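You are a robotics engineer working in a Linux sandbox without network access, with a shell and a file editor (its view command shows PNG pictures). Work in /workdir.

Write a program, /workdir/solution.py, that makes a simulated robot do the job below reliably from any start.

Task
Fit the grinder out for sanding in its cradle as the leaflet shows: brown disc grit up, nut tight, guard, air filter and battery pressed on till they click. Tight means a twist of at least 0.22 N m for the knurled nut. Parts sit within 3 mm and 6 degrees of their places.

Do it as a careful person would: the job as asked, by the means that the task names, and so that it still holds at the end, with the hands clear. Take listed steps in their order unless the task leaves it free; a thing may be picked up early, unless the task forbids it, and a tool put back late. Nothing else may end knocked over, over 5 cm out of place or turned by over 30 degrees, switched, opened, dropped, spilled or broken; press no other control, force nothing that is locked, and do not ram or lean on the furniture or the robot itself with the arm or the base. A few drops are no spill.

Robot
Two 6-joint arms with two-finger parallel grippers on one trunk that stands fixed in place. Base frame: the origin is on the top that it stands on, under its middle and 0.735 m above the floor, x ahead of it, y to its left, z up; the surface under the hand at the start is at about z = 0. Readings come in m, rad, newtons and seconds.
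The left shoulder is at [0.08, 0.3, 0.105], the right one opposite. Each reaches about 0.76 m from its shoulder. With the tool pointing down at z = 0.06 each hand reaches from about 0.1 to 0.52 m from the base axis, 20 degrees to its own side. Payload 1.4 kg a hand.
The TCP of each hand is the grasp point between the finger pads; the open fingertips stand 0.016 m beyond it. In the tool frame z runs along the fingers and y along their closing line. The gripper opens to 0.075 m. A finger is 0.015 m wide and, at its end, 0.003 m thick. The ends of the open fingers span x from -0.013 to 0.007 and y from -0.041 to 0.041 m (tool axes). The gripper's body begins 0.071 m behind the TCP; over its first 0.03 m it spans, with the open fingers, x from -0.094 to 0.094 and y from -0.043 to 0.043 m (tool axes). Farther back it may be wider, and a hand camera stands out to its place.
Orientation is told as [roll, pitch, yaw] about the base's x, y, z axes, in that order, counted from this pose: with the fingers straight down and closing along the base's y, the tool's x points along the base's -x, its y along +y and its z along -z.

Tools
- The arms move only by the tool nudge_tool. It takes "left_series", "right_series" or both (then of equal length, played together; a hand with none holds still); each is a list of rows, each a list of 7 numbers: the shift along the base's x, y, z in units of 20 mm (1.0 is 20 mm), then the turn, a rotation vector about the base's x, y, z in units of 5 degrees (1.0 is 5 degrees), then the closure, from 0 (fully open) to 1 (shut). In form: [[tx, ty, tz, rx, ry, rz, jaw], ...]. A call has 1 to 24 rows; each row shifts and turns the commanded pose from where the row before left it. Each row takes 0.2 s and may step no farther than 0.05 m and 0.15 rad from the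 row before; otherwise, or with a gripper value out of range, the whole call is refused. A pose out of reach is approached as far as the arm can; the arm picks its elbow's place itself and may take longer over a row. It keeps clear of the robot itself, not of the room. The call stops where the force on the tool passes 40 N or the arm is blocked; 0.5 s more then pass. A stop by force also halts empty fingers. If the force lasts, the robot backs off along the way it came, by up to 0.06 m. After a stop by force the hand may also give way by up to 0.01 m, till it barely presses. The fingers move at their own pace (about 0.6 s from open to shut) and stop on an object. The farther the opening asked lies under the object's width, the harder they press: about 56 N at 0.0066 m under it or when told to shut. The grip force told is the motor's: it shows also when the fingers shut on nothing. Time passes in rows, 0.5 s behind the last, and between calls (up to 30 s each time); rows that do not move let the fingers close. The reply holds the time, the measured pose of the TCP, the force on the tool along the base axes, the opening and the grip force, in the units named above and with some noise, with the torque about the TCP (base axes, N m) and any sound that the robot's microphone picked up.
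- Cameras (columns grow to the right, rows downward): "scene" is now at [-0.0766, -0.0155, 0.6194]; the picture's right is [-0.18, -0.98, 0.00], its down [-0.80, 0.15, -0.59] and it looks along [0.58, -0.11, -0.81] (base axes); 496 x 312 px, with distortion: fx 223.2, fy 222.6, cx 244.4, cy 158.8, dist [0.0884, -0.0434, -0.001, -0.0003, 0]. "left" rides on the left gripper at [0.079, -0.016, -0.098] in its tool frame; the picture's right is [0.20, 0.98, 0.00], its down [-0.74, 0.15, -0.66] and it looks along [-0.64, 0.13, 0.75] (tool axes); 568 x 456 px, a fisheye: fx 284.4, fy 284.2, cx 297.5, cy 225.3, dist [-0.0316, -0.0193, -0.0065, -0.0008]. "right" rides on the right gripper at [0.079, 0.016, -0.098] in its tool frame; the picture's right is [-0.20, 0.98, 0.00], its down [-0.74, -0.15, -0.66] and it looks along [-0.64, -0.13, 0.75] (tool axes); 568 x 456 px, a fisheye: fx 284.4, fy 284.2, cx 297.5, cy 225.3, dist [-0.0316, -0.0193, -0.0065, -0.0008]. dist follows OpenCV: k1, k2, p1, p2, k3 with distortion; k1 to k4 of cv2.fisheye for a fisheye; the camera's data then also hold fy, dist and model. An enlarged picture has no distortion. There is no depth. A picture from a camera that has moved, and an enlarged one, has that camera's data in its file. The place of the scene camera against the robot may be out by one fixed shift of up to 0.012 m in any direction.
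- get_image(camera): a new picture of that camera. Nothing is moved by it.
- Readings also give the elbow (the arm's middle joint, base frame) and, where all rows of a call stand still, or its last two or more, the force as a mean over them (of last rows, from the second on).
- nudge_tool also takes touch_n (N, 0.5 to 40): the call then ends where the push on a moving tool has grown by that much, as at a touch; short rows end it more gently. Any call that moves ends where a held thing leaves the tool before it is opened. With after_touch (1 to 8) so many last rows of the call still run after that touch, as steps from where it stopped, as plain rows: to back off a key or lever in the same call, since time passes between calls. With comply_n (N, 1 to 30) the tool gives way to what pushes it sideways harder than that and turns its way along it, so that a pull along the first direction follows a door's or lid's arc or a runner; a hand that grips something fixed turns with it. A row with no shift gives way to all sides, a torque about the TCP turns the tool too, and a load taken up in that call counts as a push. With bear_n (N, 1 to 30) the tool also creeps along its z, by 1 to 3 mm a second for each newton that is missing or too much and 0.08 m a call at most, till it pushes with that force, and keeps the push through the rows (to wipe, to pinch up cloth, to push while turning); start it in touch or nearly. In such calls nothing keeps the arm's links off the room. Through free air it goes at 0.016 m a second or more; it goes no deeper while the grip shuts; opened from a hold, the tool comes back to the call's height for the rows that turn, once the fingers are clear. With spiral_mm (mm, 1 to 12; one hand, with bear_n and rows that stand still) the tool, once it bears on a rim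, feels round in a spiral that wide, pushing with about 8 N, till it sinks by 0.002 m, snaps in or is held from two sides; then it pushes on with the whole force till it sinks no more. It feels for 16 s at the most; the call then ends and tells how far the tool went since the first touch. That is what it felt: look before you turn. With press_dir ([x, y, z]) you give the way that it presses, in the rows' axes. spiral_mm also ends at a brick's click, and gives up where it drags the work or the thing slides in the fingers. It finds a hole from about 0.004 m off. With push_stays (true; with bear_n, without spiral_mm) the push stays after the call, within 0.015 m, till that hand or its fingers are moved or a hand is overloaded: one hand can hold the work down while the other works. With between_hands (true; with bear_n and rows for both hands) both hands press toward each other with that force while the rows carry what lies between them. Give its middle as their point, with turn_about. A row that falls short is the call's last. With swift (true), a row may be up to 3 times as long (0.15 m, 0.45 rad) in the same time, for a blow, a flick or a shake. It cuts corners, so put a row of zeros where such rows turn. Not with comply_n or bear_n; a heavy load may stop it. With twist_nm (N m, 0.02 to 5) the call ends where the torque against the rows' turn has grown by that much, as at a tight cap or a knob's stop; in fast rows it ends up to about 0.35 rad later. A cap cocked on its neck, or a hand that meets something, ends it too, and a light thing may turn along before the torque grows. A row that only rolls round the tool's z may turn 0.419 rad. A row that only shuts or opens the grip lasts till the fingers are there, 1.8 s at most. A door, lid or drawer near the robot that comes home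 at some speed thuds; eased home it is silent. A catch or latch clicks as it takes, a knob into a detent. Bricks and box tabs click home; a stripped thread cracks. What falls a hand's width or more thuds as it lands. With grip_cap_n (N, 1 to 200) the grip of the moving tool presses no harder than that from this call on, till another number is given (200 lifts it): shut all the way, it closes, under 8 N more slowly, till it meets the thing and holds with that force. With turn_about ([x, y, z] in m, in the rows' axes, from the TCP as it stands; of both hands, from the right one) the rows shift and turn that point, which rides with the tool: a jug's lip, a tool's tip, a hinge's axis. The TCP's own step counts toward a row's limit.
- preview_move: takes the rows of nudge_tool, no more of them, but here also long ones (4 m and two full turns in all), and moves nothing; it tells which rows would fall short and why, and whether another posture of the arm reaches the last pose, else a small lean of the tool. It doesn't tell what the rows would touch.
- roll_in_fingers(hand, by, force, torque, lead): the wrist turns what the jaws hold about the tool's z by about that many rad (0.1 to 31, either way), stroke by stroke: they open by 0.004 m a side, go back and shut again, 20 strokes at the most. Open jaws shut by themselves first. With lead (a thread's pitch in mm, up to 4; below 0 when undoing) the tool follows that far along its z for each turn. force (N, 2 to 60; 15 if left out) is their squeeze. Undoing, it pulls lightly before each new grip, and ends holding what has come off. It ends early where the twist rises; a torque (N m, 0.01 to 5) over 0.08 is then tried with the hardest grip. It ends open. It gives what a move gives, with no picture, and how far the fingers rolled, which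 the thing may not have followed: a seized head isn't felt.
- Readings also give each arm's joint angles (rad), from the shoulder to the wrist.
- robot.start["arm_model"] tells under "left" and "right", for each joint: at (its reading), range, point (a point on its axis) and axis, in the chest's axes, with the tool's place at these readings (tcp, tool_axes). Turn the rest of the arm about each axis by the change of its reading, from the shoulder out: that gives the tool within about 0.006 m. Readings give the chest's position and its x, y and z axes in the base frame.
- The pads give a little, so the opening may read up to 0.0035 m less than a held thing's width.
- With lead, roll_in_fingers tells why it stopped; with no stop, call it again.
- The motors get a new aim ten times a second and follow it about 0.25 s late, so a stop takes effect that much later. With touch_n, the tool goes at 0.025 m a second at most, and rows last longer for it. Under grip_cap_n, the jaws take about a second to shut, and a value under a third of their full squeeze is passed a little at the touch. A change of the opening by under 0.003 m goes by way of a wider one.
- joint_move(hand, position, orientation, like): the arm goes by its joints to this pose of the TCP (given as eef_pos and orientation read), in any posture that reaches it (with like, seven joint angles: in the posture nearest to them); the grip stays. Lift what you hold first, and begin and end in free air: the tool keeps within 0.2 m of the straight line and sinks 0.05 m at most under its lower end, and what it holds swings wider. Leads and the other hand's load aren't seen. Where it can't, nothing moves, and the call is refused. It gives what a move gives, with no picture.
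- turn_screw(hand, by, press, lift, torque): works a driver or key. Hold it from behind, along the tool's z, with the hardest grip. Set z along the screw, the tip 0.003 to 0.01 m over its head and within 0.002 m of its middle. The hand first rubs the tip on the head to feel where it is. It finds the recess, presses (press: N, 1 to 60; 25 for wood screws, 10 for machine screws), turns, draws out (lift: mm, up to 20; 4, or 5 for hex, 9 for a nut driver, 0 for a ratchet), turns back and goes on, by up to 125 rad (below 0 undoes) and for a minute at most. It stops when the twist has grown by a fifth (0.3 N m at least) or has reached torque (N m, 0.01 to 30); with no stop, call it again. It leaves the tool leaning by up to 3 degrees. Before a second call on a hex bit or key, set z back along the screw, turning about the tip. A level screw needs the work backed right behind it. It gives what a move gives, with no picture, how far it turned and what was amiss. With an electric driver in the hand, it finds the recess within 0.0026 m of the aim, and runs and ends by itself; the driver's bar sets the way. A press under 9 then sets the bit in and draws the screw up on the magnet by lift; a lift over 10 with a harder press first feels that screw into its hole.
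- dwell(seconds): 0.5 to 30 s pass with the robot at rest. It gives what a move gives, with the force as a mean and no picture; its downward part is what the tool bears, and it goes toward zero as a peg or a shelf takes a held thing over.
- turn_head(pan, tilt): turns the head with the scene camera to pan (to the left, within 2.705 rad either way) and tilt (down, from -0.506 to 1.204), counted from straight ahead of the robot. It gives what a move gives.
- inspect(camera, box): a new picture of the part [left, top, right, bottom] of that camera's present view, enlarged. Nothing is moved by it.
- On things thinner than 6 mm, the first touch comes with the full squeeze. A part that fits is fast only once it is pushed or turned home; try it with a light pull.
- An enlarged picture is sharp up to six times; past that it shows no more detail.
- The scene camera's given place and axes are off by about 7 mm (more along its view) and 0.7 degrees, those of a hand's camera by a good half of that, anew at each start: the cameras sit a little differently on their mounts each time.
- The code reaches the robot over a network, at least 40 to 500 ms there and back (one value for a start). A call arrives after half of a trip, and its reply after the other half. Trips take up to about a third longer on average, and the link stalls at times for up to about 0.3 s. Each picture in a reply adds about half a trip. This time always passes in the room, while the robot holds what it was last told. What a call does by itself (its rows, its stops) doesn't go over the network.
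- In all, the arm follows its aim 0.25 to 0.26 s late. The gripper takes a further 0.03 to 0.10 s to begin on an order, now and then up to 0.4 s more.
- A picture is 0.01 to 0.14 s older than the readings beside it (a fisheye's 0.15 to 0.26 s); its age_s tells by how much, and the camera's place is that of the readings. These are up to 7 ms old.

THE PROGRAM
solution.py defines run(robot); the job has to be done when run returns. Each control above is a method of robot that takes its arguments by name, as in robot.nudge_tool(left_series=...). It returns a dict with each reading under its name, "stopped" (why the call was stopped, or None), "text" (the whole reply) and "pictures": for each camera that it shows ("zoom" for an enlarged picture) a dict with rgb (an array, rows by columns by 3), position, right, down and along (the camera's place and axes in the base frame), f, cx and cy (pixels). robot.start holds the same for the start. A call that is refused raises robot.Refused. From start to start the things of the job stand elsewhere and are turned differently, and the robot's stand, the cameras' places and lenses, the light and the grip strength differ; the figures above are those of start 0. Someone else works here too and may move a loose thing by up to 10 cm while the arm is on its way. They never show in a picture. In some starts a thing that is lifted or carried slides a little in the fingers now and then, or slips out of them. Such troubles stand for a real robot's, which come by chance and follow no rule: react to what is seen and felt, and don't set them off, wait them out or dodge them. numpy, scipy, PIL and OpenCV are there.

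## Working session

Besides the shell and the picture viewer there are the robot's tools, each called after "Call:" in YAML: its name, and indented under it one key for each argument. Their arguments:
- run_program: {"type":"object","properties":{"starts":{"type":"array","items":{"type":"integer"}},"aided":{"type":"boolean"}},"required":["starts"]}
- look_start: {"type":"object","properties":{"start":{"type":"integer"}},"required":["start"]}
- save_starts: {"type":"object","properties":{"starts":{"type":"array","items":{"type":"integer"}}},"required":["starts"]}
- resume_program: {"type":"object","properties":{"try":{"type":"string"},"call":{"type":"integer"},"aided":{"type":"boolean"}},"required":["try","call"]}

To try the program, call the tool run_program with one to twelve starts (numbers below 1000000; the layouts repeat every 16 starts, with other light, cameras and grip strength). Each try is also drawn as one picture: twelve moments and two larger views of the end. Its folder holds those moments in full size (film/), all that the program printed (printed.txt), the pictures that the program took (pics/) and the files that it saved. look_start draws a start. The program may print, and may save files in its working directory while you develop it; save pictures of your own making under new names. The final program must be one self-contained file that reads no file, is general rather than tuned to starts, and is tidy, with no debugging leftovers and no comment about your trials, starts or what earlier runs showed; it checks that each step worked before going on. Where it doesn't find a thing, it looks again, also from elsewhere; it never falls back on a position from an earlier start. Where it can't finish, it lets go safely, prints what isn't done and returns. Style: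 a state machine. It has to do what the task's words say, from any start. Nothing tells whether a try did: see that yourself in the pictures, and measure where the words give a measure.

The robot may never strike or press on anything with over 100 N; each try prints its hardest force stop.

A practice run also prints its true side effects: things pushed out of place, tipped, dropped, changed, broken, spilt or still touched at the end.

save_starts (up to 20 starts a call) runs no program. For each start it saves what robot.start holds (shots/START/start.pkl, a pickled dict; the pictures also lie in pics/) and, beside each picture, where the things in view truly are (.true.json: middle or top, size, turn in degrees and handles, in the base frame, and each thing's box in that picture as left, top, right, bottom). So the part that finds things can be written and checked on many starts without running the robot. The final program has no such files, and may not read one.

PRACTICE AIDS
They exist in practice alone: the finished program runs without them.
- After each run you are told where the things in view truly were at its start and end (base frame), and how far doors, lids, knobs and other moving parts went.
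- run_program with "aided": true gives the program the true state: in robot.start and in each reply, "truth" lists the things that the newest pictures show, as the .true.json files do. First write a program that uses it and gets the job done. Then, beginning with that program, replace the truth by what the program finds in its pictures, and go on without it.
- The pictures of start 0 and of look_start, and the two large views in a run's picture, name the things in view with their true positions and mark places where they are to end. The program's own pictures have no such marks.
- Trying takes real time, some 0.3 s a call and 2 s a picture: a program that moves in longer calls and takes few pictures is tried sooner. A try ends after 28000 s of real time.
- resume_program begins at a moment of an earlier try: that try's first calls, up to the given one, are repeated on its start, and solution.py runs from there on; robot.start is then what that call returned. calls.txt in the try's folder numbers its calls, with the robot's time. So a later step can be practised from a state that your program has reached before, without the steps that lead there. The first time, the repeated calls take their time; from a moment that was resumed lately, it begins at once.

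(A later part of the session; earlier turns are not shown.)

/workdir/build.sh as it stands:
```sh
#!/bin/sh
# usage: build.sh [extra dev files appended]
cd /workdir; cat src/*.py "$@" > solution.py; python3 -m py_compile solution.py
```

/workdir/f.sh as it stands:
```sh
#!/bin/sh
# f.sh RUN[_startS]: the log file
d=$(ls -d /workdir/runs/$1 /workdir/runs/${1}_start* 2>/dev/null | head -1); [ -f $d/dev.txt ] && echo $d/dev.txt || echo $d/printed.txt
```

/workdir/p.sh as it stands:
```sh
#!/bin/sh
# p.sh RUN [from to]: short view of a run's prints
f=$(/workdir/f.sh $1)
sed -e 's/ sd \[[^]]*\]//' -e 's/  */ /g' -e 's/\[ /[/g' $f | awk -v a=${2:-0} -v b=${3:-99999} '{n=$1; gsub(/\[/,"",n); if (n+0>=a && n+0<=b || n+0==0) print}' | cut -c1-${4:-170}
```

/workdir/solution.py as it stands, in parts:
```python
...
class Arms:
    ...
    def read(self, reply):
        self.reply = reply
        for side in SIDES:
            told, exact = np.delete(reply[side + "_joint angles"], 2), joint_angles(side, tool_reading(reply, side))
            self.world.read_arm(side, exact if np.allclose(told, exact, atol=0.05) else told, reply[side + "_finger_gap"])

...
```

```bash
cd /workdir && for s in 308 309 310 311; do echo $s; grep -h "find_anew\|] true \|about.*False" runs/054_start$s/dev.txt | cut -c1-190; done; ./p.sh 054_start308 18 45 200 | grep -v "observe"
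```

```text
308
[ 15   34s] true filter [ 526.3 -324.6   -0.2]
[ 15   34s] true battery [ 408.5 -192.4    0.2]
[ 15   34s] true nut [ 301.8 -289.1    0. ]
[ 54  135s]     find_anew nut [ 257.8 -247.     0. ] -> [ 257.8 -247.     0. ]
309
[ 15   38s] true filter [214.5 154.4   0.1]
[ 15   38s] true battery [ 409.7 -193.     0.5]
[ 15   38s] true nut [193.9 -73.9   0. ]
[ 19   53s]     find_anew battery [ 458.5 -231.1    0.5] -> [ 416.  -188.5    0.1]
[ 39  106s]     find_anew filter [250.6 210.7   0. ] -> [220.2 159.1  -0. ]
[ 41  109s]     find_anew nut [ 169.5 -119.6    0. ] -> [202.3 -69.3   0. ]
310
[ 15   39s] true filter [204.9  37.2   0.3]
[ 15   39s] true battery [ 469.5 -252.6    0.1]
[ 15   39s] true nut [ 265.4 -122.9    0. ]
[ 18   51s]     about right False grinder:0.54/331 cradle:0.40/245 pad:0.62/68 battery:0.38/187 guard:0.24/169 filter:0.48/145 nut:0.24/106 flange:0.56/104 d [0. 0. 0.] [0. 0. 0.]
[ 62  165s]     about right False flange:0.33/109 d [0. 0. 0.] [0. 0. 0.]
311
[ 15   35s] true filter [ 263.8 -116.2    0.1]
[ 15   35s] true battery [ 399.2 -413.9    0. ]
[ 15   35s] true nut [494.1 -62.4  -0.1]
[ 18   53s]     about right False battery:0.41/173 guard:0.81/134 d [0. 0. 0.] [0. 0. 0.]
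[19 48s] about right True cradle:0.64/213 pad:0.75/110 blue disc:0.74/41 guard:0.44/176 flange:0.67/111 d [-1.5 -1.7 -2. ] [-0.2 -0.8 -0.5]
[19 48s] track right guard q0.59 n176 d [-3. 0.8 -2.1] [0.3 -0. -3.6]
[19 48s] == close_in ['guard'] right TRUE [118. -108. 27.] z0 tilt 0 yaw 0.0 gap 23.7 F [0.7 -0.6 2.7]
[21 53s] track right guard q0.66 n106 d [-1.7 1.3 2.3] [0.1 0.1 0.3]
[22 55s] settle miss [-0.1 0.9 0.3]
[23 58s] take right direct 1.00 miss [-0.6 0.6 2.7]
[23 58s] == grasp ['guard'] right TRUE [118. -108. 27.] z0 tilt 0 yaw 0.0 gap 23.7 F [1.7 -1.5 3. ]
[24 60s] == lift ['guard'] right TRUE [117. -110. 28.] z-3 tilt 3 yaw 0.0 gap 3.8 F [1.2 -0.8 0.9]
[26 63s] track right guard q0.75 n73 d [1.5 -2.8 8.6] [-1.5 2.6 0.3]
[26 63s] == carry ['guard'] right TRUE [114. -112. 80.] z48 tilt 4 yaw 0.0 gap 3.7 F [1.8 -0.1 -4.4]
[29 72s] track scene grinder q0.77 n253 d [0.1 0. 0.1] [-0.1 0. -0. ]
[29 72s] track scene guard q0.78 n196 d [-1.2 -3.2 -3. ] [-1.1 -1.4 4.4]
[30 74s] track right grinder q0.64 n117 d [0.6 -0.2 -0.2] [-0.2 -0.1 -0.5]
[30 74s] track right guard q0.76 n77 d [-0.2 -0. -0.1] [0.1 0.1 -0.1]
[30 74s] seat off [1.9 -5.9 77.8] lean 2.7 yaw 4.3 TRUE [355. 77. 208.] z176 tilt 3 yaw -85.0 gap 3.7 F [0.2 0.3 1.3]
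[30 74s] == align ['guard'] right off [1.9 -5.9 77.8] lean 2.7 yaw 4.3 TRUE [355. 77. 208.] z176 tilt 3 yaw -85.0 gap 3.7 F [0.2 0.3 1.3]
[34 90s] track right grinder q0.71 n79 d [0.3 3.2 2.5] [0.3 0.1 -0.2]
[34 90s] track right guard q0.75 n79 d [-0.1 -0. -0.1] [0. 0.1 -0.1]
[35 91s] track scene grinder q0.78 n135 d [0. 0.2 -0.1] [0. -0. -0.]
[35 91s] track scene guard q0.79 n191 d [0.7 -0.8 -0.1] [-0.2 -0.4 0.5]
[35 91s] seat off [-0.9 0.1 27.7] lean 0.5 yaw 0.5 TRUE [361. 80. 158.] z130 tilt 1 yaw -89.0 gap 3.7 F [6.5 7.3 3.3]
[36 94s] settle miss [-0.2 0.1 -0.5]
[37 96s] track right grinder q0.75 n77 d [0.2 0.9 0.6] [0.1 0. -0.1]
[37 96s] track right guard q0.72 n78 d [-0.2 0.1 -0. ] [0.1 0.1 -0.1]
[37 96s] seat off [-0.3 -1. 20.7] lean 0.2 yaw 0.1 TRUE [360. 79. 151.] z124 tilt 0 yaw -89.0 gap 3.7 F [6.1 5.6 2.9]
[37 96s] == insert ['guard'] right off [-0.3 -1. 20.7] lean 0.2 yaw 0.1 TRUE [360. 79. 151.] z124 tilt 0 yaw -89.0 gap 3.7 F [6.1 5.6 2.9]
[39 101s] track right grinder q0.72 n94 d [1. -0.8 1.5] [-0. -0.1 -0. ]
[39 101s] track right guard q0.68 n77 d [-0. -0.1 -0. ] [0. 0. -0.1]
[40 102s] track scene grinder q0.76 n184 d [0. -0. 0.1] [0. 0. 0.]
[40 103s] track scene guard q0.72 n173 d [0.6 -0. 0.5] [-0.3 0. 0.2]
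[40 103s] seat off [0.1 0.3 6.8] lean 0.2 yaw -0.0 TRUE [361. 78. 138.] z111 tilt 0 yaw -90.0 gap 3.7 F [6.2 7.3 1.6]
[42 108s] track right grinder q0.66 n88 d [-1.3 -1.6 1.2] [0.1 0.1 0.2]
[42 108s] track right guard q0.70 n78 d [0. -0. -0.1] [0. 0.1 -0. ]
[43 109s] track scene grinder q0.75 n201 d [0. -0. 0.] [0. 0. 0.]
[43 109s] track scene guard q0.73 n177 d [0.4 0.1 0.6] [-0.2 0.1 0.1]
[43 109s] seat off [-0.1 0.1 1.7] lean 0.4 yaw -0.2 TRUE [360. 78. 133.] z106 tilt 0 yaw -90.0 gap 3.7 F [5.7 5. 2.2]
[43 109s] == press ['guard'] right off [-0.1 0.1 1.7] lean 0.4 yaw -0.2 TRUE [360. 78. 133.] z106 tilt 0 yaw -90.0 gap 3.7 F [5.7 5. 2.2]
[44 112s] PLAY None ['heard: snap']
[45 113s] == release ['guard'] right off [0.2 0.1 0.6] lean 0.6 yaw -0.2 TRUE [359. 78. 132.] z102 tilt 2 yaw -93.0 gap 2.6 F [2.2 3. -1.1]
```

```bash
cd /workdir && ./build.sh && python3 -m pyflakes solution.py 2>&1 | head; python3 -c "
import ast;s=open('/workdir/solution.py').read();ast.parse(s);print(len(s.splitlines()),max(map(len,s.splitlines())))"; grep -n "open(\|DEV\|truth\|pickle\|imwrite\|print(" solution.py; head -30 solution.py
```

```text
python3.13: No module named pyflakes
2802 135
2173:        print(f"Setback: {setback}.")
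2787:        print("The grinder is fitted out for sanding.")
2798:        print("Not done: " + ", ".join(part.title for name, part in PARTS.items() if name in self.to_do) + ".")
"""Fits a cordless grinder out for sanding: guard, flange, pad, disc, nut, air filter, battery.

Edge models of the parts are laid on the camera pictures; a Kalman filter turns these fits into the poses of
the parts and the errors of arms and cameras. A state machine (class Job) fetches and fits one part after another.
"""
import copy
from contextlib import suppress
from dataclasses import dataclass, replace
from functools import lru_cache
from itertools import islice, product

import cv2
import numpy as np
from scipy.spatial import ConvexHull
from scipy.spatial.transform import Rotation

# ---------------------------------------------------------------------------------------------------------------------
# Geometry. A pose is a 4 x 4 matrix, a twist a shift followed by a rotation vector.
# ---------------------------------------------------------------------------------------------------------------------

MM = 0.001
DEG = np.pi / 180
EX, EY, EZ = np.eye(3)
norm = np.linalg.norm


def unit(v):
    v = np.asarray(v, float)
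    return v / (norm(v, axis=-1, keepdims=True) + 1e-12)
```

```bash
cd /workdir && rm -rf dev/src_v7 && cp -r src dev/src_v7 && cp solution.py dev/solution_v7.py && ls runs | sed 's/.*start//' | sort -n | uniq | tail -20 | tr '\n' ' '
```

```text
206 208 209 210 212 214 218 219 300 301 302 303 304 305 306 307 308 309 310 311 
```

Call:
run_program:
  starts: [220,221,222,223,224,225,226,227,228,229,230,231]

```text
start 220: the program ran to its end; ended at 970 s after 384 calls; force stops 0; side effects: none; picture: runs/055_start220/film.png
truly, at the start (base frame, m): steel flange middle [0.097, 0.07, 0.004], turned -26.0 degrees; red backing pad middle [0.28, 0.24, 0.069], turned -90.0 degrees; brown sanding disc middle [0.42, 0.24, 0.061], turned -90.0 degrees; black guard middle [0.28, -0.272, 0.027], turned 137.0 degrees; knurled nut middle [0.272, -0.019, 0.007], turned 124.0 degrees; orange air filter middle [0.417, -0.274, 0.022], turned -17.0 degrees; battery pack middle [0.503, -0.194, 0.05], turned -141.0 degrees; blue sanding disc middle [0.36, 0.37, 0.061], turned -90.0 degrees; cordless grinder middle [0.411, -0.006, 0.096], turned -90.0 degrees; torch middle [0.67, 0.44, 0.022], turned -102.0 degrees; lid middle [0.67, -0.47, 0.153], turned -80.0 degrees; penetrating oil can middle [0.67, -0.47, 0.081], turned -80.0 degrees; leaflet middle [0.658, -0.048, 0.133], turned -89.0 degrees
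truly, at the end (base frame, m): red backing pad middle [0.358, 0.091, 0.143], turned -89.0 degrees; brown sanding disc middle [0.358, 0.09, 0.153], turned -132.0 degrees; black guard middle [0.359, 0.08, 0.132], turned -90.0 degrees; knurled nut middle [0.359, 0.091, 0.16], turned 30.0 degrees; orange air filter middle [0.359, -0.061, 0.08], turned 90.0 degrees; battery pack middle [0.36, -0.151, 0.078], turned -89.0 degrees; blue sanding disc middle [0.36, 0.37, 0.061], turned -90.0 degrees; lid middle [0.67, -0.47, 0.153], turned -80.0 degrees
The grinder is fitted out for sanding.

start 221: the program ran to its end; ended at 950 s after 455 calls; force stops 0; side effects: none; picture: runs/055_start221/film.png
truly, at the start (base frame, m): steel flange middle [0.173, 0.08, 0.004], turned -133.0 degrees; red backing pad middle [0.28, 0.24, 0.069], turned -90.0 degrees; brown sanding disc middle [0.42, 0.24, 0.061], turned -90.0 degrees; black guard middle [0.134, -0.172, 0.027], turned -97.0 degrees; knurled nut middle [0.356, -0.3, 0.007], turned 121.0 degrees; orange air filter middle [0.457, -0.182, 0.022], turned 104.0 degrees; battery pack middle [0.234, -0.042, 0.05], turned 46.0 degrees; blue sanding disc middle [0.36, 0.37, 0.061], turned -90.0 degrees; cordless grinder middle [0.411, -0.006, 0.096], turned -90.0 degrees; torch middle [0.67, 0.44, 0.022], turned -102.0 degrees; lid middle [0.67, -0.47, 0.153], turned -80.0 degrees; penetrating oil can middle [0.67, -0.47, 0.081], turned -80.0 degrees; leaflet middle [0.646, 0.069, 0.133], turned -85.0 degrees
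truly, at the end (base frame, m): red backing pad middle [0.358, 0.091, 0.143], turned -90.0 degrees; brown sanding disc middle [0.358, 0.091, 0.153], turned -136.0 degrees; black guard middle [0.359, 0.08, 0.132], turned -90.0 degrees; knurled nut middle [0.359, 0.091, 0.16], turned 176.0 degrees; orange air filter middle [0.359, -0.061, 0.08], turned 90.0 degrees; battery pack middle [0.359, -0.15, 0.078], turned -90.0 degrees; blue sanding disc middle [0.36, 0.37, 0.061], turned -90.0 degrees; lid middle [0.67, -0.47, 0.153], turned -80.0 degrees
Setback: the guard is no longer where it was.
Setback: the arm was stopped on its way.
Setback: the knurled nut is not in the hand.
Setback: the nut lies the other way up.
The grinder is fitted out for sanding.

start 222: the program ran to its end; ended at 1014 s after 425 calls; force stops 0; side effects: none; picture: runs/055_start222/film.png
truly, at the start (base frame, m): steel flange middle [0.327, 0.106, 0.004], turned 154.0 degrees; red backing pad middle [0.28, 0.04, 0.069], turned -90.0 degrees; brown sanding disc middle [0.42, 0.04, 0.061], turned -90.0 degrees; black guard middle [0.12, -0.499, 0.027], turned -108.0 degrees; knurled nut middle [0.308, -0.49, 0.007], turned -45.0 degrees; orange air filter middle [0.172, -0.166, 0.022], turned -70.0 degrees; battery pack middle [0.491, -0.495, 0.05], turned 96.0 degrees; blue sanding disc middle [0.36, 0.17, 0.061], turned -90.0 degrees; torch middle [0.67, 0.24, 0.022], turned -102.0 degrees
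truly, at the end (base frame, m): red backing pad middle [0.359, -0.109, 0.143], turned -89.0 degrees; brown sanding disc middle [0.358, -0.11, 0.153], turned -41.0 degrees; black guard middle [0.359, -0.121, 0.132], turned -90.0 degrees; knurled nut middle [0.359, -0.11, 0.16], turned -27.0 degrees; orange air filter middle [0.359, -0.262, 0.08], turned 90.0 degrees; battery pack middle [0.359, -0.352, 0.078], turned -89.0 degrees; cordless grinder middle [0.41, -0.206, 0.096], turned -90.0 degrees; blue sanding disc middle [0.36, 0.17, 0.061], turned -90.0 degrees; lid middle [0.67, -0.67, 0.153], turned -80.0 degrees
Setback: the steel flange is no longer where it was.
The grinder is fitted out for sanding.

start 223: the program ran to its end; ended at 888 s after 377 calls; force stops 0; side effects: none; picture: runs/055_start223/film.png
truly, at the start (base frame, m): steel flange middle [0.202, -0.085, 0.004], turned -5.0 degrees; red backing pad middle [0.28, 0.04, 0.069], turned -90.0 degrees; brown sanding disc middle [0.42, 0.04, 0.061], turned -90.0 degrees; black guard middle [0.154, -0.553, 0.027], turned -124.0 degrees; knurled nut middle [0.315, -0.44, 0.007], turned 158.0 degrees; orange air filter middle [0.173, -0.379, 0.022], turned 148.0 degrees; battery pack middle [0.434, -0.576, 0.05], turned -59.0 degrees; blue sanding disc middle [0.36, 0.17, 0.061], turned -90.0 degrees; torch middle [0.67, 0.24, 0.022], turned -102.0 degrees
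truly, at the end (base frame, m): red backing pad middle [0.358, -0.11, 0.143], turned -86.0 degrees; brown sanding disc middle [0.357, -0.11, 0.153], turned -41.0 degrees; black guard middle [0.358, -0.122, 0.132], turned -89.0 degrees; knurled nut middle [0.358, -0.11, 0.16], turned 162.0 degrees; orange air filter middle [0.36, -0.262, 0.08], turned 91.0 degrees; battery pack middle [0.361, -0.352, 0.078], turned -88.0 degrees; cordless grinder middle [0.41, -0.206, 0.096], turned -89.0 degrees; blue sanding disc middle [0.36, 0.17, 0.061], turned -90.0 degrees; lid middle [0.67, -0.67, 0.153], turned -80.0 degrees
The grinder is fitted out for sanding.

start 224: the program ran to its end; ended at 1191 s after 479 calls; force stops 0; side effects: none; picture: runs/055_start224/film.png
truly, at the start (base frame, m): steel flange middle [0.204, 0.011, 0.004], turned 80.0 degrees; red backing pad middle [0.28, 0.14, 0.069], turned -90.0 degrees; brown sanding disc middle [0.42, 0.14, 0.061], turned -90.0 degrees; black guard middle [0.282, -0.467, 0.027], turned 73.0 degrees; knurled nut middle [0.416, 0.071, 0.007], turned -121.0 degrees; orange air filter middle [0.123, -0.175, 0.022], turned 45.0 degrees; battery pack middle [0.272, -0.17, 0.05], turned -176.0 degrees; blue sanding disc middle [0.36, 0.27, 0.061], turned -90.0 degrees; cordless grinder middle [0.411, -0.106, 0.096], turned -90.0 degrees; torch middle [0.67, 0.34, 0.022], turned -102.0 degrees; leaflet middle [0.66, -0.058, 0.133], turned -89.0 degrees; lid middle [0.67, -0.57, 0.153], turned -80.0 degrees; penetrating oil can middle [0.67, -0.57, 0.081], turned -80.0 degrees
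truly, at the end (base frame, m): red backing pad middle [0.358, -0.009, 0.143], turned -69.0 degrees; brown sanding disc middle [0.358, -0.01, 0.153], turned -130.0 degrees; black guard middle [0.359, -0.021, 0.132], turned -90.0 degrees; knurled nut middle [0.359, -0.009, 0.16], turned -126.0 degrees; orange air filter middle [0.359, -0.161, 0.08], turned -90.0 degrees; battery pack middle [0.359, -0.251, 0.078], turned -89.0 degrees; blue sanding disc middle [0.36, 0.27, 0.061], turned -90.0 degrees; lid middle [0.67, -0.57, 0.153], turned -80.0 degrees
Setback: the steel flange is no longer where it was.
Setback: the knurled nut is no longer where it was.
Setback: the arm was stopped on its way.
The grinder is fitted out for sanding.

start 225: the program ran to its end; ended at 863 s after 399 calls; force stops 0; side effects: none; picture: runs/055_start225/film.png
truly, at the start (base frame, m): steel flange middle [0.276, 0.173, 0.004], turned 78.0 degrees; red backing pad middle [0.28, 0.24, 0.069], turned -90.0 degrees; brown sanding disc middle [0.42, 0.24, 0.061], turned -90.0 degrees; black guard middle [0.193, -0.317, 0.027], turned -173.0 degrees; knurled nut middle [0.316, -0.274, 0.007], turned 83.0 degrees; orange air filter middle [0.197, -0.071, 0.022], turned 14.0 degrees; battery pack middle [0.512, -0.333, 0.05], turned 126.0 degrees; blue sanding disc middle [0.36, 0.37, 0.061], turned -90.0 degrees; cordless grinder middle [0.411, -0.006, 0.096], turned -90.0 degrees; torch middle [0.67, 0.44, 0.022], turned -102.0 degrees; leaflet middle [0.631, 0.068, 0.133], turned -94.0 degrees; lid middle [0.67, -0.47, 0.153], turned -80.0 degrees; penetrating oil can middle [0.67, -0.47, 0.081], turned -80.0 degrees
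truly, at the end (base frame, m): red backing pad middle [0.36, 0.09, 0.143], turned -95.0 degrees; brown sanding disc middle [0.36, 0.092, 0.153], turned -135.0 degrees; black guard middle [0.36, 0.08, 0.132], turned -90.0 degrees; knurled nut middle [0.36, 0.091, 0.16], turned 48.0 degrees; orange air filter middle [0.359, -0.061, 0.08], turned 89.0 degrees; battery pack middle [0.359, -0.151, 0.078], turned -90.0 degrees; blue sanding disc middle [0.36, 0.37, 0.061], turned -90.0 degrees; lid middle [0.67, -0.47, 0.153], turned -80.0 degrees
The grinder is fitted out for sanding.

start 226: the program crashed; ended at 427 s after 205 calls; force stops 0; side effects: ag nut is still touched; picture: runs/055_start226/film.png
truly, at the start (base frame, m): steel flange middle [0.266, -0.083, 0.004], turned -161.0 degrees; red backing pad middle [0.28, 0.24, 0.069], turned -90.0 degrees; brown sanding disc middle [0.42, 0.24, 0.061], turned -90.0 degrees; black guard middle [0.259, -0.251, 0.027], turned -76.0 degrees; knurled nut middle [0.465, 0.019, 0.007], turned 35.0 degrees; orange air filter middle [0.257, 0.081, 0.022], turned 110.0 degrees; battery pack middle [0.512, -0.233, 0.05], turned 68.0 degrees; blue sanding disc middle [0.36, 0.37, 0.061], turned -90.0 degrees; cordless grinder middle [0.411, -0.006, 0.096], turned -90.0 degrees; torch middle [0.67, 0.44, 0.022], turned -102.0 degrees; lid middle [0.67, -0.47, 0.153], turned -80.0 degrees; penetrating oil can middle [0.67, -0.47, 0.081], turned -80.0 degrees; leaflet middle [0.636, 0.059, 0.133], turned -85.0 degrees
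truly, at the end (base frame, m): red backing pad middle [0.36, 0.089, 0.143], turned -89.0 degrees; brown sanding disc middle [0.36, 0.091, 0.153], turned -135.0 degrees; black guard middle [0.36, 0.079, 0.132], turned -90.0 degrees; knurled nut middle [0.356, 0.091, 0.191], turned -30.0 degrees; orange air filter middle [0.257, 0.081, 0.022], turned 110.0 degrees; battery pack middle [0.512, -0.233, 0.05], turned 68.0 degrees; cordless grinder middle [0.411, -0.006, 0.096], turned -90.0 degrees; leaflet middle [0.636, 0.059, 0.133], turned -85.0 degrees; blue sanding disc middle [0.36, 0.37, 0.061], turned -90.0 degrees
Setback: the guard is not in the hand.
Traceback (most recent call last):
  File "solution.py", line 2802, in run
    Job(robot).run()
    ~~~~~~~~~~~~~~^^
  File "solution.py", line 2168, in run
    state = state()
  File "solution.py", line 2654, in align
    self.arms.settle(side, self.tool_over_seat(height))
    ~~~~~~~~~~~~~~~~^^^^^^^^^^^^^^^^^^^^^^^^^^^^^^^^^^^
  File "solution.py", line 1295, in settle
    backing = self.aims_for(side, [self.world.true_joints(side), start], STEADY)
  File "solution.py", line 1231, in aims_for
    path = dense(np.asarray(points), 0.002) - self.world.joint_error(side)
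           ~~~~~^^^^^^^^^^^^^^^^^^^^^^^^^^^
  File "solution.py", line 1006, in dense
    count = max(1, int(np.ceil(norm((b - a) * JOINT_REACH) / step)))
                   ~~~^^^^^^^^^^^^^^^^^^^^^^^^^^^^^^^^^^^^^^^^^^^^^
ValueError: cannot convert float NaN to integer

start 227: the program ran to its end; ended at 934 s after 427 calls; force stops 0; side effects: none; picture: runs/055_start227/film.png
truly, at the start (base frame, m): steel flange middle [0.451, 0.125, 0.004], turned -169.0 degrees; red backing pad middle [0.28, 0.24, 0.069], turned -90.0 degrees; brown sanding disc middle [0.42, 0.24, 0.061], turned -90.0 degrees; black guard middle [0.168, -0.156, 0.027], turned 80.0 degrees; knurled nut middle [0.463, 0.047, 0.007], turned 98.0 degrees; orange air filter middle [0.128, 0.039, 0.022], turned 142.0 degrees; battery pack middle [0.428, -0.332, 0.05], turned -32.0 degrees; blue sanding disc middle [0.36, 0.37, 0.061], turned -90.0 degrees; cordless grinder middle [0.411, -0.006, 0.096], turned -90.0 degrees; torch middle [0.67, 0.44, 0.022], turned -102.0 degrees; lid middle [0.67, -0.47, 0.153], turned -80.0 degrees; leaflet middle [0.666, 0.095, 0.133], turned -91.0 degrees; penetrating oil can middle [0.67, -0.47, 0.081], turned -80.0 degrees
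truly, at the end (base frame, m): red backing pad middle [0.358, 0.091, 0.143], turned -89.0 degrees; brown sanding disc middle [0.358, 0.091, 0.153], turned -125.0 degrees; black guard middle [0.359, 0.08, 0.132], turned -90.0 degrees; knurled nut middle [0.359, 0.091, 0.16], turned 80.0 degrees; orange air filter middle [0.359, -0.061, 0.08], turned 90.0 degrees; battery pack middle [0.359, -0.15, 0.078], turned -89.0 degrees; blue sanding disc middle [0.36, 0.37, 0.061], turned -90.0 degrees; lid middle [0.67, -0.47, 0.153], turned -80.0 degrees
Setback: the steel flange has less room than it seemed.
The grinder is fitted out for sanding.

start 228: the program ran to its end; ended at 914 s after 398 calls; force stops 0; side effects: none; picture: runs/055_start228/film.png
truly, at the start (base frame, m): steel flange middle [0.266, 0.071, 0.004], turned -172.0 degrees; red backing pad middle [0.28, 0.24, 0.069], turned -90.0 degrees; brown sanding disc middle [0.42, 0.24, 0.061], turned -90.0 degrees; black guard middle [0.118, -0.108, 0.027], turned 0.0 degrees; knurled nut middle [0.312, -0.285, 0.007], turned 119.0 degrees; orange air filter middle [0.536, -0.317, 0.022], turned -178.0 degrees; battery pack middle [0.418, -0.188, 0.05], turned -3.0 degrees; blue sanding disc middle [0.36, 0.37, 0.061], turned -90.0 degrees; cordless grinder middle [0.411, -0.006, 0.096], turned -90.0 degrees; torch middle [0.67, 0.44, 0.022], turned -102.0 degrees; lid middle [0.67, -0.47, 0.153], turned -80.0 degrees; penetrating oil can middle [0.67, -0.47, 0.081], turned -80.0 degrees; leaflet middle [0.625, 0.035, 0.133], turned -95.0 degrees
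truly, at the end (base frame, m): steel flange middle [0.361, 0.091, 0.13], turned 157.0 degrees; red backing pad middle [0.361, 0.091, 0.143], turned -90.0 degrees; brown sanding disc middle [0.361, 0.091, 0.153], turned -76.0 degrees; black guard middle [0.361, 0.08, 0.132], turned -91.0 degrees; knurled nut middle [0.361, 0.091, 0.16], turned 92.0 degrees; orange air filter middle [0.36, -0.061, 0.08], turned -91.0 degrees; battery pack middle [0.359, -0.15, 0.078], turned -90.0 degrees; blue sanding disc middle [0.36, 0.37, 0.061], turned -90.0 degrees; lid middle [0.67, -0.47, 0.153], turned -80.0 degrees; penetrating oil can middle [0.67, -0.47, 0.081], turned -80.0 degrees
Setback: the knurled nut is no longer where it was.
Setback: the arm was stopped on its way.
The grinder is fitted out for sanding.

start 229: the program ran to its end; ended at 920 s after 405 calls; force stops 0; side effects: none; picture: runs/055_start229/film.png
truly, at the start (base frame, m): steel flange middle [0.274, 0.01, 0.004], turned -48.0 degrees; red backing pad middle [0.28, 0.24, 0.069], turned -90.0 degrees; brown sanding disc middle [0.42, 0.24, 0.061], turned -90.0 degrees; black guard middle [0.418, -0.328, 0.027], turned 77.0 degrees; knurled nut middle [0.196, -0.077, 0.007], turned 147.0 degrees; orange air filter middle [0.22, 0.15, 0.022], turned 92.0 degrees; battery pack middle [0.409, -0.198, 0.05], turned 64.0 degrees; blue sanding disc middle [0.36, 0.37, 0.061], turned -90.0 degrees; cordless grinder middle [0.411, -0.006, 0.096], turned -90.0 degrees; torch middle [0.67, 0.44, 0.022], turned -102.0 degrees; lid middle [0.67, -0.47, 0.153], turned -80.0 degrees; penetrating oil can middle [0.67, -0.47, 0.081], turned -80.0 degrees; leaflet middle [0.631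, -0.026, 0.133], turned -91.0 degrees
truly, at the end (base frame, m): red backing pad middle [0.359, 0.091, 0.143], turned -87.0 degrees; brown sanding disc middle [0.359, 0.092, 0.153], turned -74.0 degrees; black guard middle [0.36, 0.08, 0.132], turned -90.0 degrees; knurled nut middle [0.36, 0.091, 0.16], turned 88.0 degrees; orange air filter middle [0.359, -0.061, 0.08], turned 90.0 degrees; battery pack middle [0.359, -0.15, 0.078], turned -90.0 degrees; blue sanding disc middle [0.36, 0.37, 0.061], turned -90.0 degrees; lid middle [0.67, -0.47, 0.153], turned -80.0 degrees
The grinder is fitted out for sanding.

start 230: the program ran to its end; ended at 1518 s after 614 calls; force stops 0; side effects: none; picture: runs/055_start230/film.png
truly, at the start (base frame, m): steel flange middle [0.082, 0.124, 0.004], turned -48.0 degrees; red backing pad middle [0.28, 0.24, 0.069], turned -90.0 degrees; brown sanding disc middle [0.42, 0.24, 0.061], turned -90.0 degrees; black guard middle [0.346, -0.379, 0.027], turned -16.0 degrees; knurled nut middle [0.271, -0.128, 0.007], turned -115.0 degrees; orange air filter middle [0.212, 0.032, 0.022], turned -35.0 degrees; battery pack middle [0.472, -0.26, 0.05], turned -13.0 degrees; blue sanding disc middle [0.36, 0.37, 0.061], turned -90.0 degrees; cordless grinder middle [0.411, -0.006, 0.096], turned -90.0 degrees; torch middle [0.67, 0.44, 0.022], turned -102.0 degrees; lid middle [0.67, -0.47, 0.153], turned -80.0 degrees; penetrating oil can middle [0.67, -0.47, 0.081], turned -80.0 degrees; leaflet middle [0.639, 0.017, 0.133], turned -83.0 degrees
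truly, at the end (base frame, m): steel flange middle [0.359, 0.091, 0.13], turned 56.0 degrees; red backing pad middle [0.359, 0.091, 0.143], turned -88.0 degrees; brown sanding disc middle [0.359, 0.092, 0.153], turned -75.0 degrees; black guard middle [0.359, 0.08, 0.132], turned -90.0 degrees; knurled nut middle [0.359, 0.091, 0.16], turned -71.0 degrees; orange air filter middle [0.36, -0.061, 0.08], turned -90.0 degrees; battery pack middle [0.361, -0.15, 0.078], turned -89.0 degrees; blue sanding disc middle [0.36, 0.37, 0.061], turned -90.0 degrees; lid middle [0.67, -0.47, 0.153], turned -80.0 degrees; penetrating oil can middle [0.67, -0.47, 0.081], turned -80.0 degrees
Setback: the steel flange is not in the hand.
Setback: the flange was not found.
Setback: the flange was not found.
Setback: the flange was not found.
Setback: the flange was not found.
Setback: the battery does not go on.
Setback: the battery does not go on.
The grinder is fitted out for sanding.

start 231: the program ran to its end; ended at 989 s after 433 calls; force stops 0; side effects: none; picture: runs/055_start231/film.png
truly, at the start (base frame, m): steel flange middle [0.346, 0.186, 0.004], turned -5.0 degrees; red backing pad middle [0.28, 0.24, 0.069], turned -90.0 degrees; brown sanding disc middle [0.42, 0.24, 0.061], turned -90.0 degrees; black guard middle [0.256, -0.306, 0.027], turned 89.0 degrees; knurled nut middle [0.492, -0.063, 0.007], turned 174.0 degrees; orange air filter middle [0.261, -0.116, 0.022], turned -46.0 degrees; battery pack middle [0.393, -0.411, 0.05], turned 170.0 degrees; blue sanding disc middle [0.36, 0.37, 0.061], turned -90.0 degrees; cordless grinder middle [0.411, -0.006, 0.096], turned -90.0 degrees; torch middle [0.67, 0.44, 0.022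], turned -102.0 degrees; lid middle [0.67, -0.47, 0.153], turned -80.0 degrees; penetrating oil can middle [0.67, -0.47, 0.081], turned -80.0 degrees; leaflet middle [0.647, -0.002, 0.133], turned -90.0 degrees
truly, at the end (base frame, m): red backing pad middle [0.36, 0.091, 0.143], turned -93.0 degrees; brown sanding disc middle [0.36, 0.091, 0.153], turned -117.0 degrees; black guard middle [0.36, 0.079, 0.132], turned -90.0 degrees; knurled nut middle [0.36, 0.09, 0.16], turned 131.0 degrees; orange air filter middle [0.359, -0.062, 0.08], turned 90.0 degrees; battery pack middle [0.359, -0.151, 0.078], turned -90.0 degrees; blue sanding disc middle [0.36, 0.37, 0.061], turned -88.0 degrees; lid middle [0.67, -0.47, 0.153], turned -80.0 degrees; penetrating oil can middle [0.67, -0.47, 0.081], turned -80.0 degrees
Setback: the steel flange has less room than it seemed.
Setback: the guard is no longer where it was.
The grinder is fitted out for sanding.
```

```bash
cd /workdir; cat src/80_parts.py
```

```text
# ---------------------------------------------------------------------------------------------------------------------
# The parts: how they can be held, where they belong, and the choice among the holds
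# ---------------------------------------------------------------------------------------------------------------------

SPINDLE_TOP = 0.164
HOVER, LEAST_HOVER = 0.055, 0.028
TILTS = (-30, -15, 0, 10, 18, 25, 32, 39, 46)
DIPS = (0, 16, 24, 32, 40, 48)
ALONG_X, ALONG_Y = turn(2, np.pi / 2), np.eye(4)
GOOD_TAKE = 0.3
HOOK_DEPTH = 0.003
AMPLE_SPACE = 0.055
MEETING_ROOM = (0.2, -0.12, 0.14), (0.38, 0.12, 0.34)
NUT_GRIP_HEIGHT = 0.1595
STROKE_STEP, STROKE_STEPS = 5, 36


@dataclass
class Grip:
    """The tool's pose in a thing's frame as the jaws begin to close (tool) and once it is lifted (held).
    With a push, both fingertips are first brought down on the table. The jaws are told to close to shut_to."""
    tool: np.ndarray
    held: np.ndarray
    width: float
    opening: float
    cost: float
    on_rim: bool = False
    in_hole: bool = False
    push: float = 0.0
    shut_to: float = 0.0

    def sinks(self, T):
        """Whether a fingertip would be in the table with the tool at pose T."""
        return T[2] @ (0, 0, 0.016, 1) - np.abs(T[2, :2]) @ (0.0055, self.opening / 2 + 0.002) < -0.0015


def side_grip(at, heading, tilt, width, opening, cost=0.0):
    """Upright fingers whose lowest corners flank the point at; mm and degrees."""
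    t = tilt * DEG
    behind, above = 1.5 + 0.13 * tilt, 16 * np.cos(t) + 5.5 * abs(np.sin(t))
    tool = shift(*np.array(at) * MM) @ turn(2, heading * DEG) @ shift(-behind * MM, 0, above * MM) @ pointing(0, t)
    return Grip(tool, tool, width * MM, opening * MM, cost + abs(tilt - 25) / 400)


def ring_grips(width):
    return [side_grip((0, 0, 0), 0, tilt, width, width + 16) for tilt in TILTS]


def hooks(top):
    """Shut fingers with a corner of their tips in a ring's hole."""
    grips = []
    for tilt, lean in product(range(-42, 55, 6), range(-20, 21, 10)):
        corner = shift(z=top * MM - HOOK_DEPTH) @ turn(2, 0.3 * lean * DEG) @ turn(0, lean * DEG)
        tool = corner @ side_grip((0, 0, 0), 0, tilt, 0, 0).tool
        grips.append(Grip(tool, tool, 0, 0, 0.15 * (abs(tilt) < 18) + abs(lean) / 200, in_hole=True))
    return grips


def guard_grips(tilts, height):
    return [side_grip(57 * circle(1, at, at)[0] + height * EZ, at + across, tilt, 2, 24)
            for at, across, tilt in product(range(-72, 73, 18), (-90, 90), tilts)]


def battery_grips():
    return ([side_grip((4, 0, 74), heading, tilt, 62.6, 75) for heading, tilt in product((0, 180), TILTS)]
            + [side_grip((5.5, 0, 83), heading, tilt, 44.1, 58, 0.1) for heading, tilt in product((-90, 90), TILTS)])


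def rim_grips(height, thickness, dips=DIPS):
    """One finger over a disc's rim and one under it. Near the table the hand has to dip, and the disc dips with it."""
    grips = []
    for dip, slant, roll in product(dips, range(-60, 61, 15), (-90, 90)):
        pinch = shift(-0.042, 0, height * MM) @ turn(2, slant * DEG)
        tool, held = (pinch @ pointing(0, (90 - angle) * DEG, roll * DEG) @ shift(z=-0.009) for angle in (dip, 0))
        grips.append(Grip(tool, held, thickness * MM, (thickness + 16 + abs(dip) * 0.4) * MM, abs(dip) / 80, on_rim=True))
    return grips


def pinches(at, across, width, depths, rolls=(0, 180)):
    """Grips from all round a closing line, turned from the y axis by across; the tips reach one of the depths past it."""
    tools = [(shift(*np.array(at) * MM) @ across @ pointing(0, angle * DEG, roll * DEG) @ shift(0.002, 0, (depth - 16) * MM), depth)
             for angle, roll, depth in product(range(0, 360, 15), rolls, depths)]
    return [Grip(tool, tool, width * MM, min((width + 16) * MM, FULL_GAP), (max(depths) - depth) / 100) for tool, depth in tools]


def guard_pinches(at):
    return pinches(57 * circle(1, at, at)[0] + 36 * EZ, turn(2, (at + 90) * DEG), 2, [8])


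def hole_pinches(top, depth, **manner):
    """A corner of one finger in a disc's hole and the other finger at its rim, from either face.
    A thin disc springs out of a hard squeeze."""
    grips = [side_grip((0, 27.5, top - depth), 0, tilt, 45, 55.5, 0.25) for tilt in (-32, 32, 39, 46)]
    grips = [replace(grip, tool=shift(y=1.75 * MM) @ grip.tool, in_hole=True, **manner) for grip in grips]
    return grips + turned_over(grips, top / 2)


def overturn(middle):
    return shift(z=2 * middle * MM) @ turn(0, np.pi)


def turned_over(grips, middle):
    return [replace(grip, tool=overturn(middle) @ grip.tool, held=overturn(middle) @ grip.held) for grip in grips]


@dataclass
class Part:
    """seat: its place on the grinder. entry, release: the heights there at which it first touches and is let go.
    By lead_in below its entry it can no longer sit on a rim.
    It is fitted with one of the grips; spare grips and hooks only serve to carry or drag it to a better place,
    and fallen grips to pick it up when it lies otherwise than upright."""
    title: str
    seat: tuple
    entry: float
    release: float
    grips: list
    spare_grips: list = ()
    hooks: list = ()
    fallen_grips: list = ()
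    clicks: bool = False
    lean: float = 0.0
    play: float = 0.005
    lead_in: float = 0.0033

    def at(self, height):
        return shift(*self.seat[:2], height)

    @property
    def clear(self):
        """The height from which on it can move sideways."""
        return self.entry if self.seat[0] else SPINDLE_TOP


PARTS = {
    "guard": Part("guard", (0, 0, 0.1049), 0.1217, 0.105, guard_grips(TILTS[2:], 32), guard_grips((-27, -19, -10), 41), clicks=True,
                  fallen_grips=guard_pinches(-72) + guard_pinches(72) + pinches((0, 0, 7), ALONG_Y, 55.4, [4])),
    "flange": Part("steel flange", (0, 0, 0.1258), SPINDLE_TOP, 0.128, ring_grips(38), hooks=hooks(7.6),
                   fallen_grips=pinches((0, 0, 3.8), ALONG_Y, 38, (0, 3, 6), [0])),
    "pad": Part("backing pad", (0, 0, 0.1338), SPINDLE_TOP, 0.135, rim_grips(14, 7.5),
                fallen_grips=rim_grips(14, 7.5, -np.array(DIPS[1:])) + turned_over(ring_grips(36), 2.3) + hole_pinches(18, 4.5)[:4]),
    "disc": Part("brown disc", (0, 0, 0.1519), SPINDLE_TOP, 0.158, rim_grips(0.5, 1), lean=7 * DEG,
                 fallen_grips=rim_grips(0.5, 1, -np.array(DIPS[1:])) + hole_pinches(1, 1, push=7, shut_to=0.042)),
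    "nut": Part("knurled nut", (0, 0, 0.153), SPINDLE_TOP, 0.1605, ring_grips(40), play=0.002,
                hooks=hooks(14) + turned_over(hooks(14), 7), fallen_grips=pinches((0, 0, 7), ALONG_Y, 40, (1, 4, 7), [0])),
    "filter": Part("air filter", (0.152, 0, 0.0583), 0.0987, 0.059, [side_grip((0, 0, 25), 0, t, 56.8, 75) for t in TILTS],
                   [side_grip((0, 0, 34), 90, t, 41.8, 60, 0.1) for t in TILTS], clicks=True,
                   fallen_grips=pinches((0, 0, 10), ALONG_Y, 56.8, [4]) + pinches((0, 26.5, 18), ALONG_X, 41.8, [6])),
    "battery": Part("battery", (0.2404, 0, 0.028), 0.105, 0.029, battery_grips(), clicks=True, lead_in=0.011,
                    fallen_grips=pinches((5, 0, 38), ALONG_Y, 62.6, [10]) + pinches((1.2, 0, 38), ALONG_X, 52.5, [10])),
}


@dataclass
class Take:
    """A hand's way to a thing: the grip, with the thing's frame spun by one of its symmetries, and the way in."""
    side: str
    grip: Grip
    spin: np.ndarray
    way: np.ndarray
    score: float
    direct: bool
    ease: float = 0.0
    slide: np.ndarray = None
    hover: float = HOVER

    def tool(self, T, back=0.0):
        return T @ self.spin @ shift(*-back * self.way) @ self.grip.tool

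    def is_like(self, take):
        return take.side == self.side and norm(to_twist(inverse(take.tool(np.eye(4))) @ self.tool(np.eye(4)))[3:]) < 20 * DEG

    def way_in(self, T):
        return [self.tool(T, back * self.hover) for back in (0, 0.25, 0.55, 1)]

    def way_on(self, T):
        return [] if self.slide is None else [self.slid(T, k) for k in range(1, len(self.slide))]

    def slid(self, T, k):
        """The tool at a step of a drag; each step is a twist about the hole."""
        hole = shift(*T[:2, 3], HOOK_DEPTH)
        return hole @ from_twist(self.slide[k]) @ inverse(hole) @ self.tool(T)


def spins_of(name):
    count = KINDS[name].symmetry or 24
    return turn(2, np.arange(count) * 2 * np.pi / count)


def raised(heights):
    return np.array([shift(z=height) for height in heights])


def freed(width):
    return min(width + 0.005, FULL_GAP)


def room_at(points, obstacles):
    return np.min([shape.distance(carry(inverse(T), points), 1.0) for shape, T in obstacles], 0)


class Chooser:
    def __init__(self, world):
        self.world, self.planner, self.random = world, Planner(world), np.random.default_rng(0)

    def without(self, name):
        """A chooser for the time when no hand holds this part."""
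        twin = self.world.copy()
        twin.forget(name)
        return Chooser(twin)

    @staticmethod
    def stretch(side, T):
        """An arm that reaches far is a less exact one."""
        return max(0.0, norm(T[:2, 3] - base_of(side)[:2]) - 0.42)

    def put_ease(self, name, side, held, width, places, heights):
        """For each of the places, how easily this hold lowers the part through the heights and lets go at the first."""
        poses = raised(heights) @ places[:, None] @ held
        tools = np.concatenate([poses[:, :1], poses, poses[:, :1] @ shift(z=-0.03)], 1)
        gaps = [freed(width), *[width] * len(heights), freed(width)]
        return self.planner.ease(side, tools, gaps, self.planner.obstacles((name,)))

    def seat_ease(self, name, side, held, width):
        """The same for each spin of the part on its seat."""
        part = PARTS[name]
        places = self.world.pose("grinder") @ part.at(0) @ spins_of(name) @ turn(1, part.lean)
        return self.put_ease(name, side, held, width, places, (part.release, (part.release + part.clear) / 2, part.clear + 0.008))

    def seating_grips(self, name, fallen=False):
        """The sides and grips with which the part can be fitted, and how easily."""
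        grips = [*PARTS[name].grips, *(grip for grip in PARTS[name].fallen_grips if grip.on_rim and fallen)]
        holds, alone = {grip.held.tobytes(): grip for grip in grips}, self.without(name)
        ease = {(side, key): alone.seat_ease(name, side, grip.held, grip.width).max()
                for side in SIDES for key, grip in holds.items()}
        options = [(side, grip, ease[side, grip.held.tobytes()]) for side in SIDES for grip in grips]
        return [option for option in options if option[2] > 0.05]

    def take_ease(self, name, T, takes):
        """How easily one hand goes through each of these takes of the part at pose T."""
        obstacles = self.planner.obstacles((name,)) + [(KINDS[name].shape, T)] * (not takes[0].grip.in_hole)
        tools = np.array([take.way_in(T) + take.way_on(T) for take in takes])
        return self.planner.ease(takes[0].side, tools, [[take.grip.opening] for take in takes], obstacles)

    def takes(self, name, T, options, direct, hover=HOVER):
        """The ways to take the part from pose T with these sides and grips, the best first."""
        takes = []
        for side, in_hole in product(SIDES, (False, True)):
            some = [Take(side, grip, spin, way, score, direct, hover=hover)
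                    for hand, grip, score in options if (hand, grip.in_hole) == (side, in_hole)
                    for spin in spins_of(name) if (tool := T @ spin @ grip.tool)[2, 2] < 0.5 and not grip.sinks(tool)
                    for way in (grip.tool[:3, 2], -(T @ spin)[2, :3])[:1 if grip.on_rim else 2]]
            for take, ease in zip(some, self.take_ease(name, T, some) if some else ()):
                if ease > 0:
                    score = min(ease, take.score) + 0.1 * (ease + take.score) - take.grip.cost - self.stretch(side, T)
                    takes.append(replace(take, score=score, ease=ease))
        return sorted(takes, key=lambda take: -take.score)

    def drags(self, name):
        """Ways to draw a ring along the table to where there is more room. They grow step by step, and the best go on."""
        T, obstacles, random = self.world.pose(name), self.planner.obstacles((name,)), self.random
        column = T[:3, 3] + np.outer((0.005, 0.04, 0.065, 0.09), EZ)
        least, drags = min(room_at(column, obstacles)[0], 0.023) - 0.002, []
        hooked = self.takes(name, T, [(side, hook, 1) for side in SIDES for hook in PARTS[name].hooks], False)
        front = [replace(take, slide=np.zeros((2, 6))) for take in hooked[:60]]
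        while front and len(front[0].slide) < 22:
            grown, cells, odds = [], {}, np.exp([4 * take.score for take in front])
            for take in random.choice(front, 400, p=odds / odds.sum()):
                step = take.slide[-1] - take.slide[-2] + random.normal(0, (0.003, 0.003, 0, 0.02, 0.02, 0.025))
                step = np.r_[0.009 * unit(step[:3]), 0.8 * step[3:]]
                grown.append(replace(take, slide=np.vstack([take.slide, take.slide[-1] + step])))
            for side in SIDES:
                some = [take for take in grown if take.side == side]
                if not some:
                    continue
                ends, tools = np.array([take.slide[-1] for take in some]), np.array([take.slid(T, -1) for take in some])
                rooms, eases = room_at(column + ends[:, None, :3], obstacles), self.planner.ease(side, tools[:, None], 0, obstacles)
                for take, end, room, ease in zip(some, ends, rooms, eases):
                    if ease > 0 and room[0] > least and norm(end[3:]) < 0.45:
                        take.score, take.ease = min(take.score, ease - take.grip.cost) - 0.02 * (1 - ease), min(take.ease, ease)
                        cells.setdefault((side, *(end[:2] // 0.015)), []).append((take.score + 0.3 * ease, take))
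                        if room.min() > 0.8 * AMPLE_SPACE:
                            cost = max(0, 1 - room.min() / AMPLE_SPACE) + norm(end[:2]) + norm(end[3:]) / 5
                            drags.append(replace(take, score=take.score + 0.1 * (ease - 1) - cost))
            front = [take for cell in cells.values() for _, take in sorted(cell, key=lambda pair: -pair[0])[:3]]
        return sorted(drags, key=lambda take: -take.score)

    def useful_drags(self, name, grips):
        """The best drags to places at which one of these grips fits. The ring trails the fingers by about a step."""
        T, options, ends, drags = self.world.pose(name), [(side, grip, 0.6) for side in SIDES for grip in grips], {}, []
        for take in self.drags(name):
            cell = tuple(take.slide[-2, :2] // 0.012)
            if cell not in ends and len(ends) < (30 if drags[11:] else 150):
                ends[cell] = max((end.score for end in self.takes(name, shift(*take.slide[-2, :3]) @ T, options, False)), default=0)
            if ends.get(cell, 0) > 0.15 and take.slide[3:].size:
                drags.append(replace(take, score=take.score - max(0, 0.45 - ends[cell])))
        return sorted(drags, key=lambda take: -take.score)[:12]

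    def best_takes(self, name, may_shift, tried):
        """Ways that lead straight to the seat; where those are poor, ways to move the part to a better place first.
        What is like a way that was tried before ranks lower."""
        part, T = PARTS[name], self.world.pose(name)
        fallen = lean_of(T) > 3 * DEG or abs(T[2, 3] - KINDS[name].level) > 0.004
        takes = self.takes(name, T, self.seating_grips(name, fallen), True)

        def wanting():
            return not takes or ((may_shift or fallen) and max(take.score for take in takes) < GOOD_TAKE)

        grips = (*part.grips, *part.spare_grips, *(part.fallen_grips if fallen else ()))
        if wanting():
            takes += self.takes(name, T, [(side, grip, 0.6) for side in SIDES for grip in grips], False)
        if wanting() and part.hooks and carry(T, KINDS[name].shape.skin)[:, 2].max() < 0.016:
            takes += self.useful_drags(name, grips)
        if all(take.ease < 0.1 for take in takes) or tried[2:]:
            grips = (*part.grips, *part.spare_grips, *part.fallen_grips)
            takes += self.takes(name, T, [(side, grip, 0.15) for side in SIDES for grip in grips], False, LEAST_HOVER)
        takes = [replace(take, score=take.score + 0.1 * take.direct - 0.12 * sum(map(take.is_like, tried))) for take in takes]
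        return sorted(takes, key=lambda take: -take.score)

    def meetings(self, name, side):
        """Postures in which this hand can offer the part to the other, each with that hand's take; the best first."""
        world, part, taker, up = self.world, PARTS[name], other(side), shift(z=1.0)
        hold, seating = inverse(world.value[name]), {id(grip): ease for hand, grip, ease in self.seating_grips(name) if hand == taker}
        takes = []
        for grip in (grip for grip in (*part.grips, *part.spare_grips) if np.allclose(grip.tool, grip.held)):
            some = [Take(taker, grip, spin, grip.tool[:3, 2], 0, id(grip) in seating) for spin in spins_of(name)]
            hand, tools = hand_balls(taker, round(grip.opening / MM)), np.array([take.way_in(up) for take in some])
            gaps = self.planner.distance(carry(tools, hand[:, :3]), hand[:, 3], [(world.shape(side), up @ hold)], True).min(1)
            takes += [replace(take, score=min(gap / AMPLE_CLEARANCE, 1) + 0.7 * take.direct + seating.get(id(grip), 0) - grip.cost)
                      for take, gap in zip(some, gaps) if gap > 0.3 * AMPLE_CLEARANCE]
        takes = sorted(takes, key=lambda take: -take.score - self.random.normal(0, 0.1))[:120]
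        places = np.tile(np.eye(4), (30000, 1, 1))
        places[:, :3, :3] = Rotation.from_quat(self.random.normal(size=(len(places), 4))).as_matrix()
        places[:, :3, 3] = self.random.uniform(*MEETING_ROOM, (len(places), 3))
        rooms = joint_room(joint_angles(side, places[:, None] @ hold @ raised((0, -HOVER)))).min(1)
        places, rooms, options = places[rooms > 0.22], rooms[rooms > 0.22], []
        obstacles, load = self.planner.obstacles(), self.planner.load(side)
        clear = self.planner.clearance(side, joint_angles(side, places @ hold), world.gap[side], obstacles, load)
        places, rooms = places[clear >= ROUTE_CLEARANCE], rooms[clear >= ROUTE_CLEARANCE]
        for take in takes:
            room = np.minimum(rooms, joint_room(joint_angles(taker, places[:, None] @ take.way_in(np.eye(4))[::3])).min(1))
            scores = take.score + 4 * np.minimum(room, 0.35) - 3 * places[:, 2, 3]
            options += [(scores[k], places[k], take) for k in np.argsort(-scores)[:3] if room[k] > 0.15]
        for _, T, take in sorted(options, key=lambda option: -option[0])[:80]:
            twin, joints = world.copy(), joint_angles(side, T @ hold)
            twin.joints[side] = joints - world.joint_error(side)
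            take = replace(take, ease=Chooser(twin).take_ease(name, T, [take])[0])
            if take.ease > 0.25:
                yield joints, take

    def free_spots(self, name):
        """A few spots of the table with room for the part, the handiest first."""
        spots = np.array(lattice(np.arange(0.14, 0.46, 0.04), np.arange(-0.4, 0.25, 0.04), [0.02]))
        room = room_at(spots, self.planner.obstacles((name,))) - norm(KINDS[name].shape.skin[:, :2], axis=1).max()
        appeal = np.minimum(room, 0.09) - 0.15 * norm(spots[:, :2] - (0.26, -0.12), axis=1)
        spots, appeal = spots[room > 0.02], appeal[room > 0.02]
        for _ in range(min(5, len(spots))):
            spot = spots[appeal.argmax()]
            appeal -= 0.05 * (norm(spots - spot, axis=1) < 0.09)
            yield spot[:2]

    def stroke(self):
        """The side, the grip and the falling angles about the spindle that give the nut its longest easy turn."""
        angles, obstacles, options = -np.arange(0, 720, STROKE_STEP) * DEG, self.planner.obstacles(("nut",)), []
        places = self.world.pose("grinder") @ turn(2, angles[:len(angles) // 2, None]) @ raised((NUT_GRIP_HEIGHT, SPINDLE_TOP))
        for side, grip in product(SIDES, PARTS["nut"].grips):
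            easy = np.tile(self.planner.ease(side, places @ grip.tool, grip.opening, obstacles) > 0.2, 2)
            for run in np.split(np.arange(len(easy)), np.flatnonzero(~easy)):
                run = run[1:STROKE_STEPS]
                options.append((len(run) / STROKE_STEPS - 4 * grip.cost - 2 * self.stretch(side, places[0, 0]), side, grip, run))
        options = [option for option in options if len(option[3]) > 8]
        if not options:
            raise Setback("there is no room to turn the nut")
        _, side, grip, run = max(options, key=lambda option: option[0])
        return side, grip, angles[run]

    def resting_place(self, name, side, held, width):
        """A free place on the table to which this hold can bring the part, and from which it is easy to fit."""
        options, best = sorted(self.seating_grips(name), key=lambda option: option[1].cost - option[2])[:24], (-9, None)
        for spot in self.free_spots(name):
            places = shift(*spot) @ turn(2, np.arange(0, 360, 20) * DEG)
            eases = self.put_ease(name, side, held, width, places, (0, 0.025, HOVER))
            for k in np.argsort(-eases)[:len(places) if KINDS[name].symmetry else 1]:
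                if eases[k] > max(best[0], 0):
                    takes = self.without(name).takes(name, places[k], options, True)
                    best = max(best, (min(eases[k], takes[0].score if takes else -1), places[k]), key=lambda pair: pair[0])
            if best[0] > 0.7:
                break
        return best[1]
```

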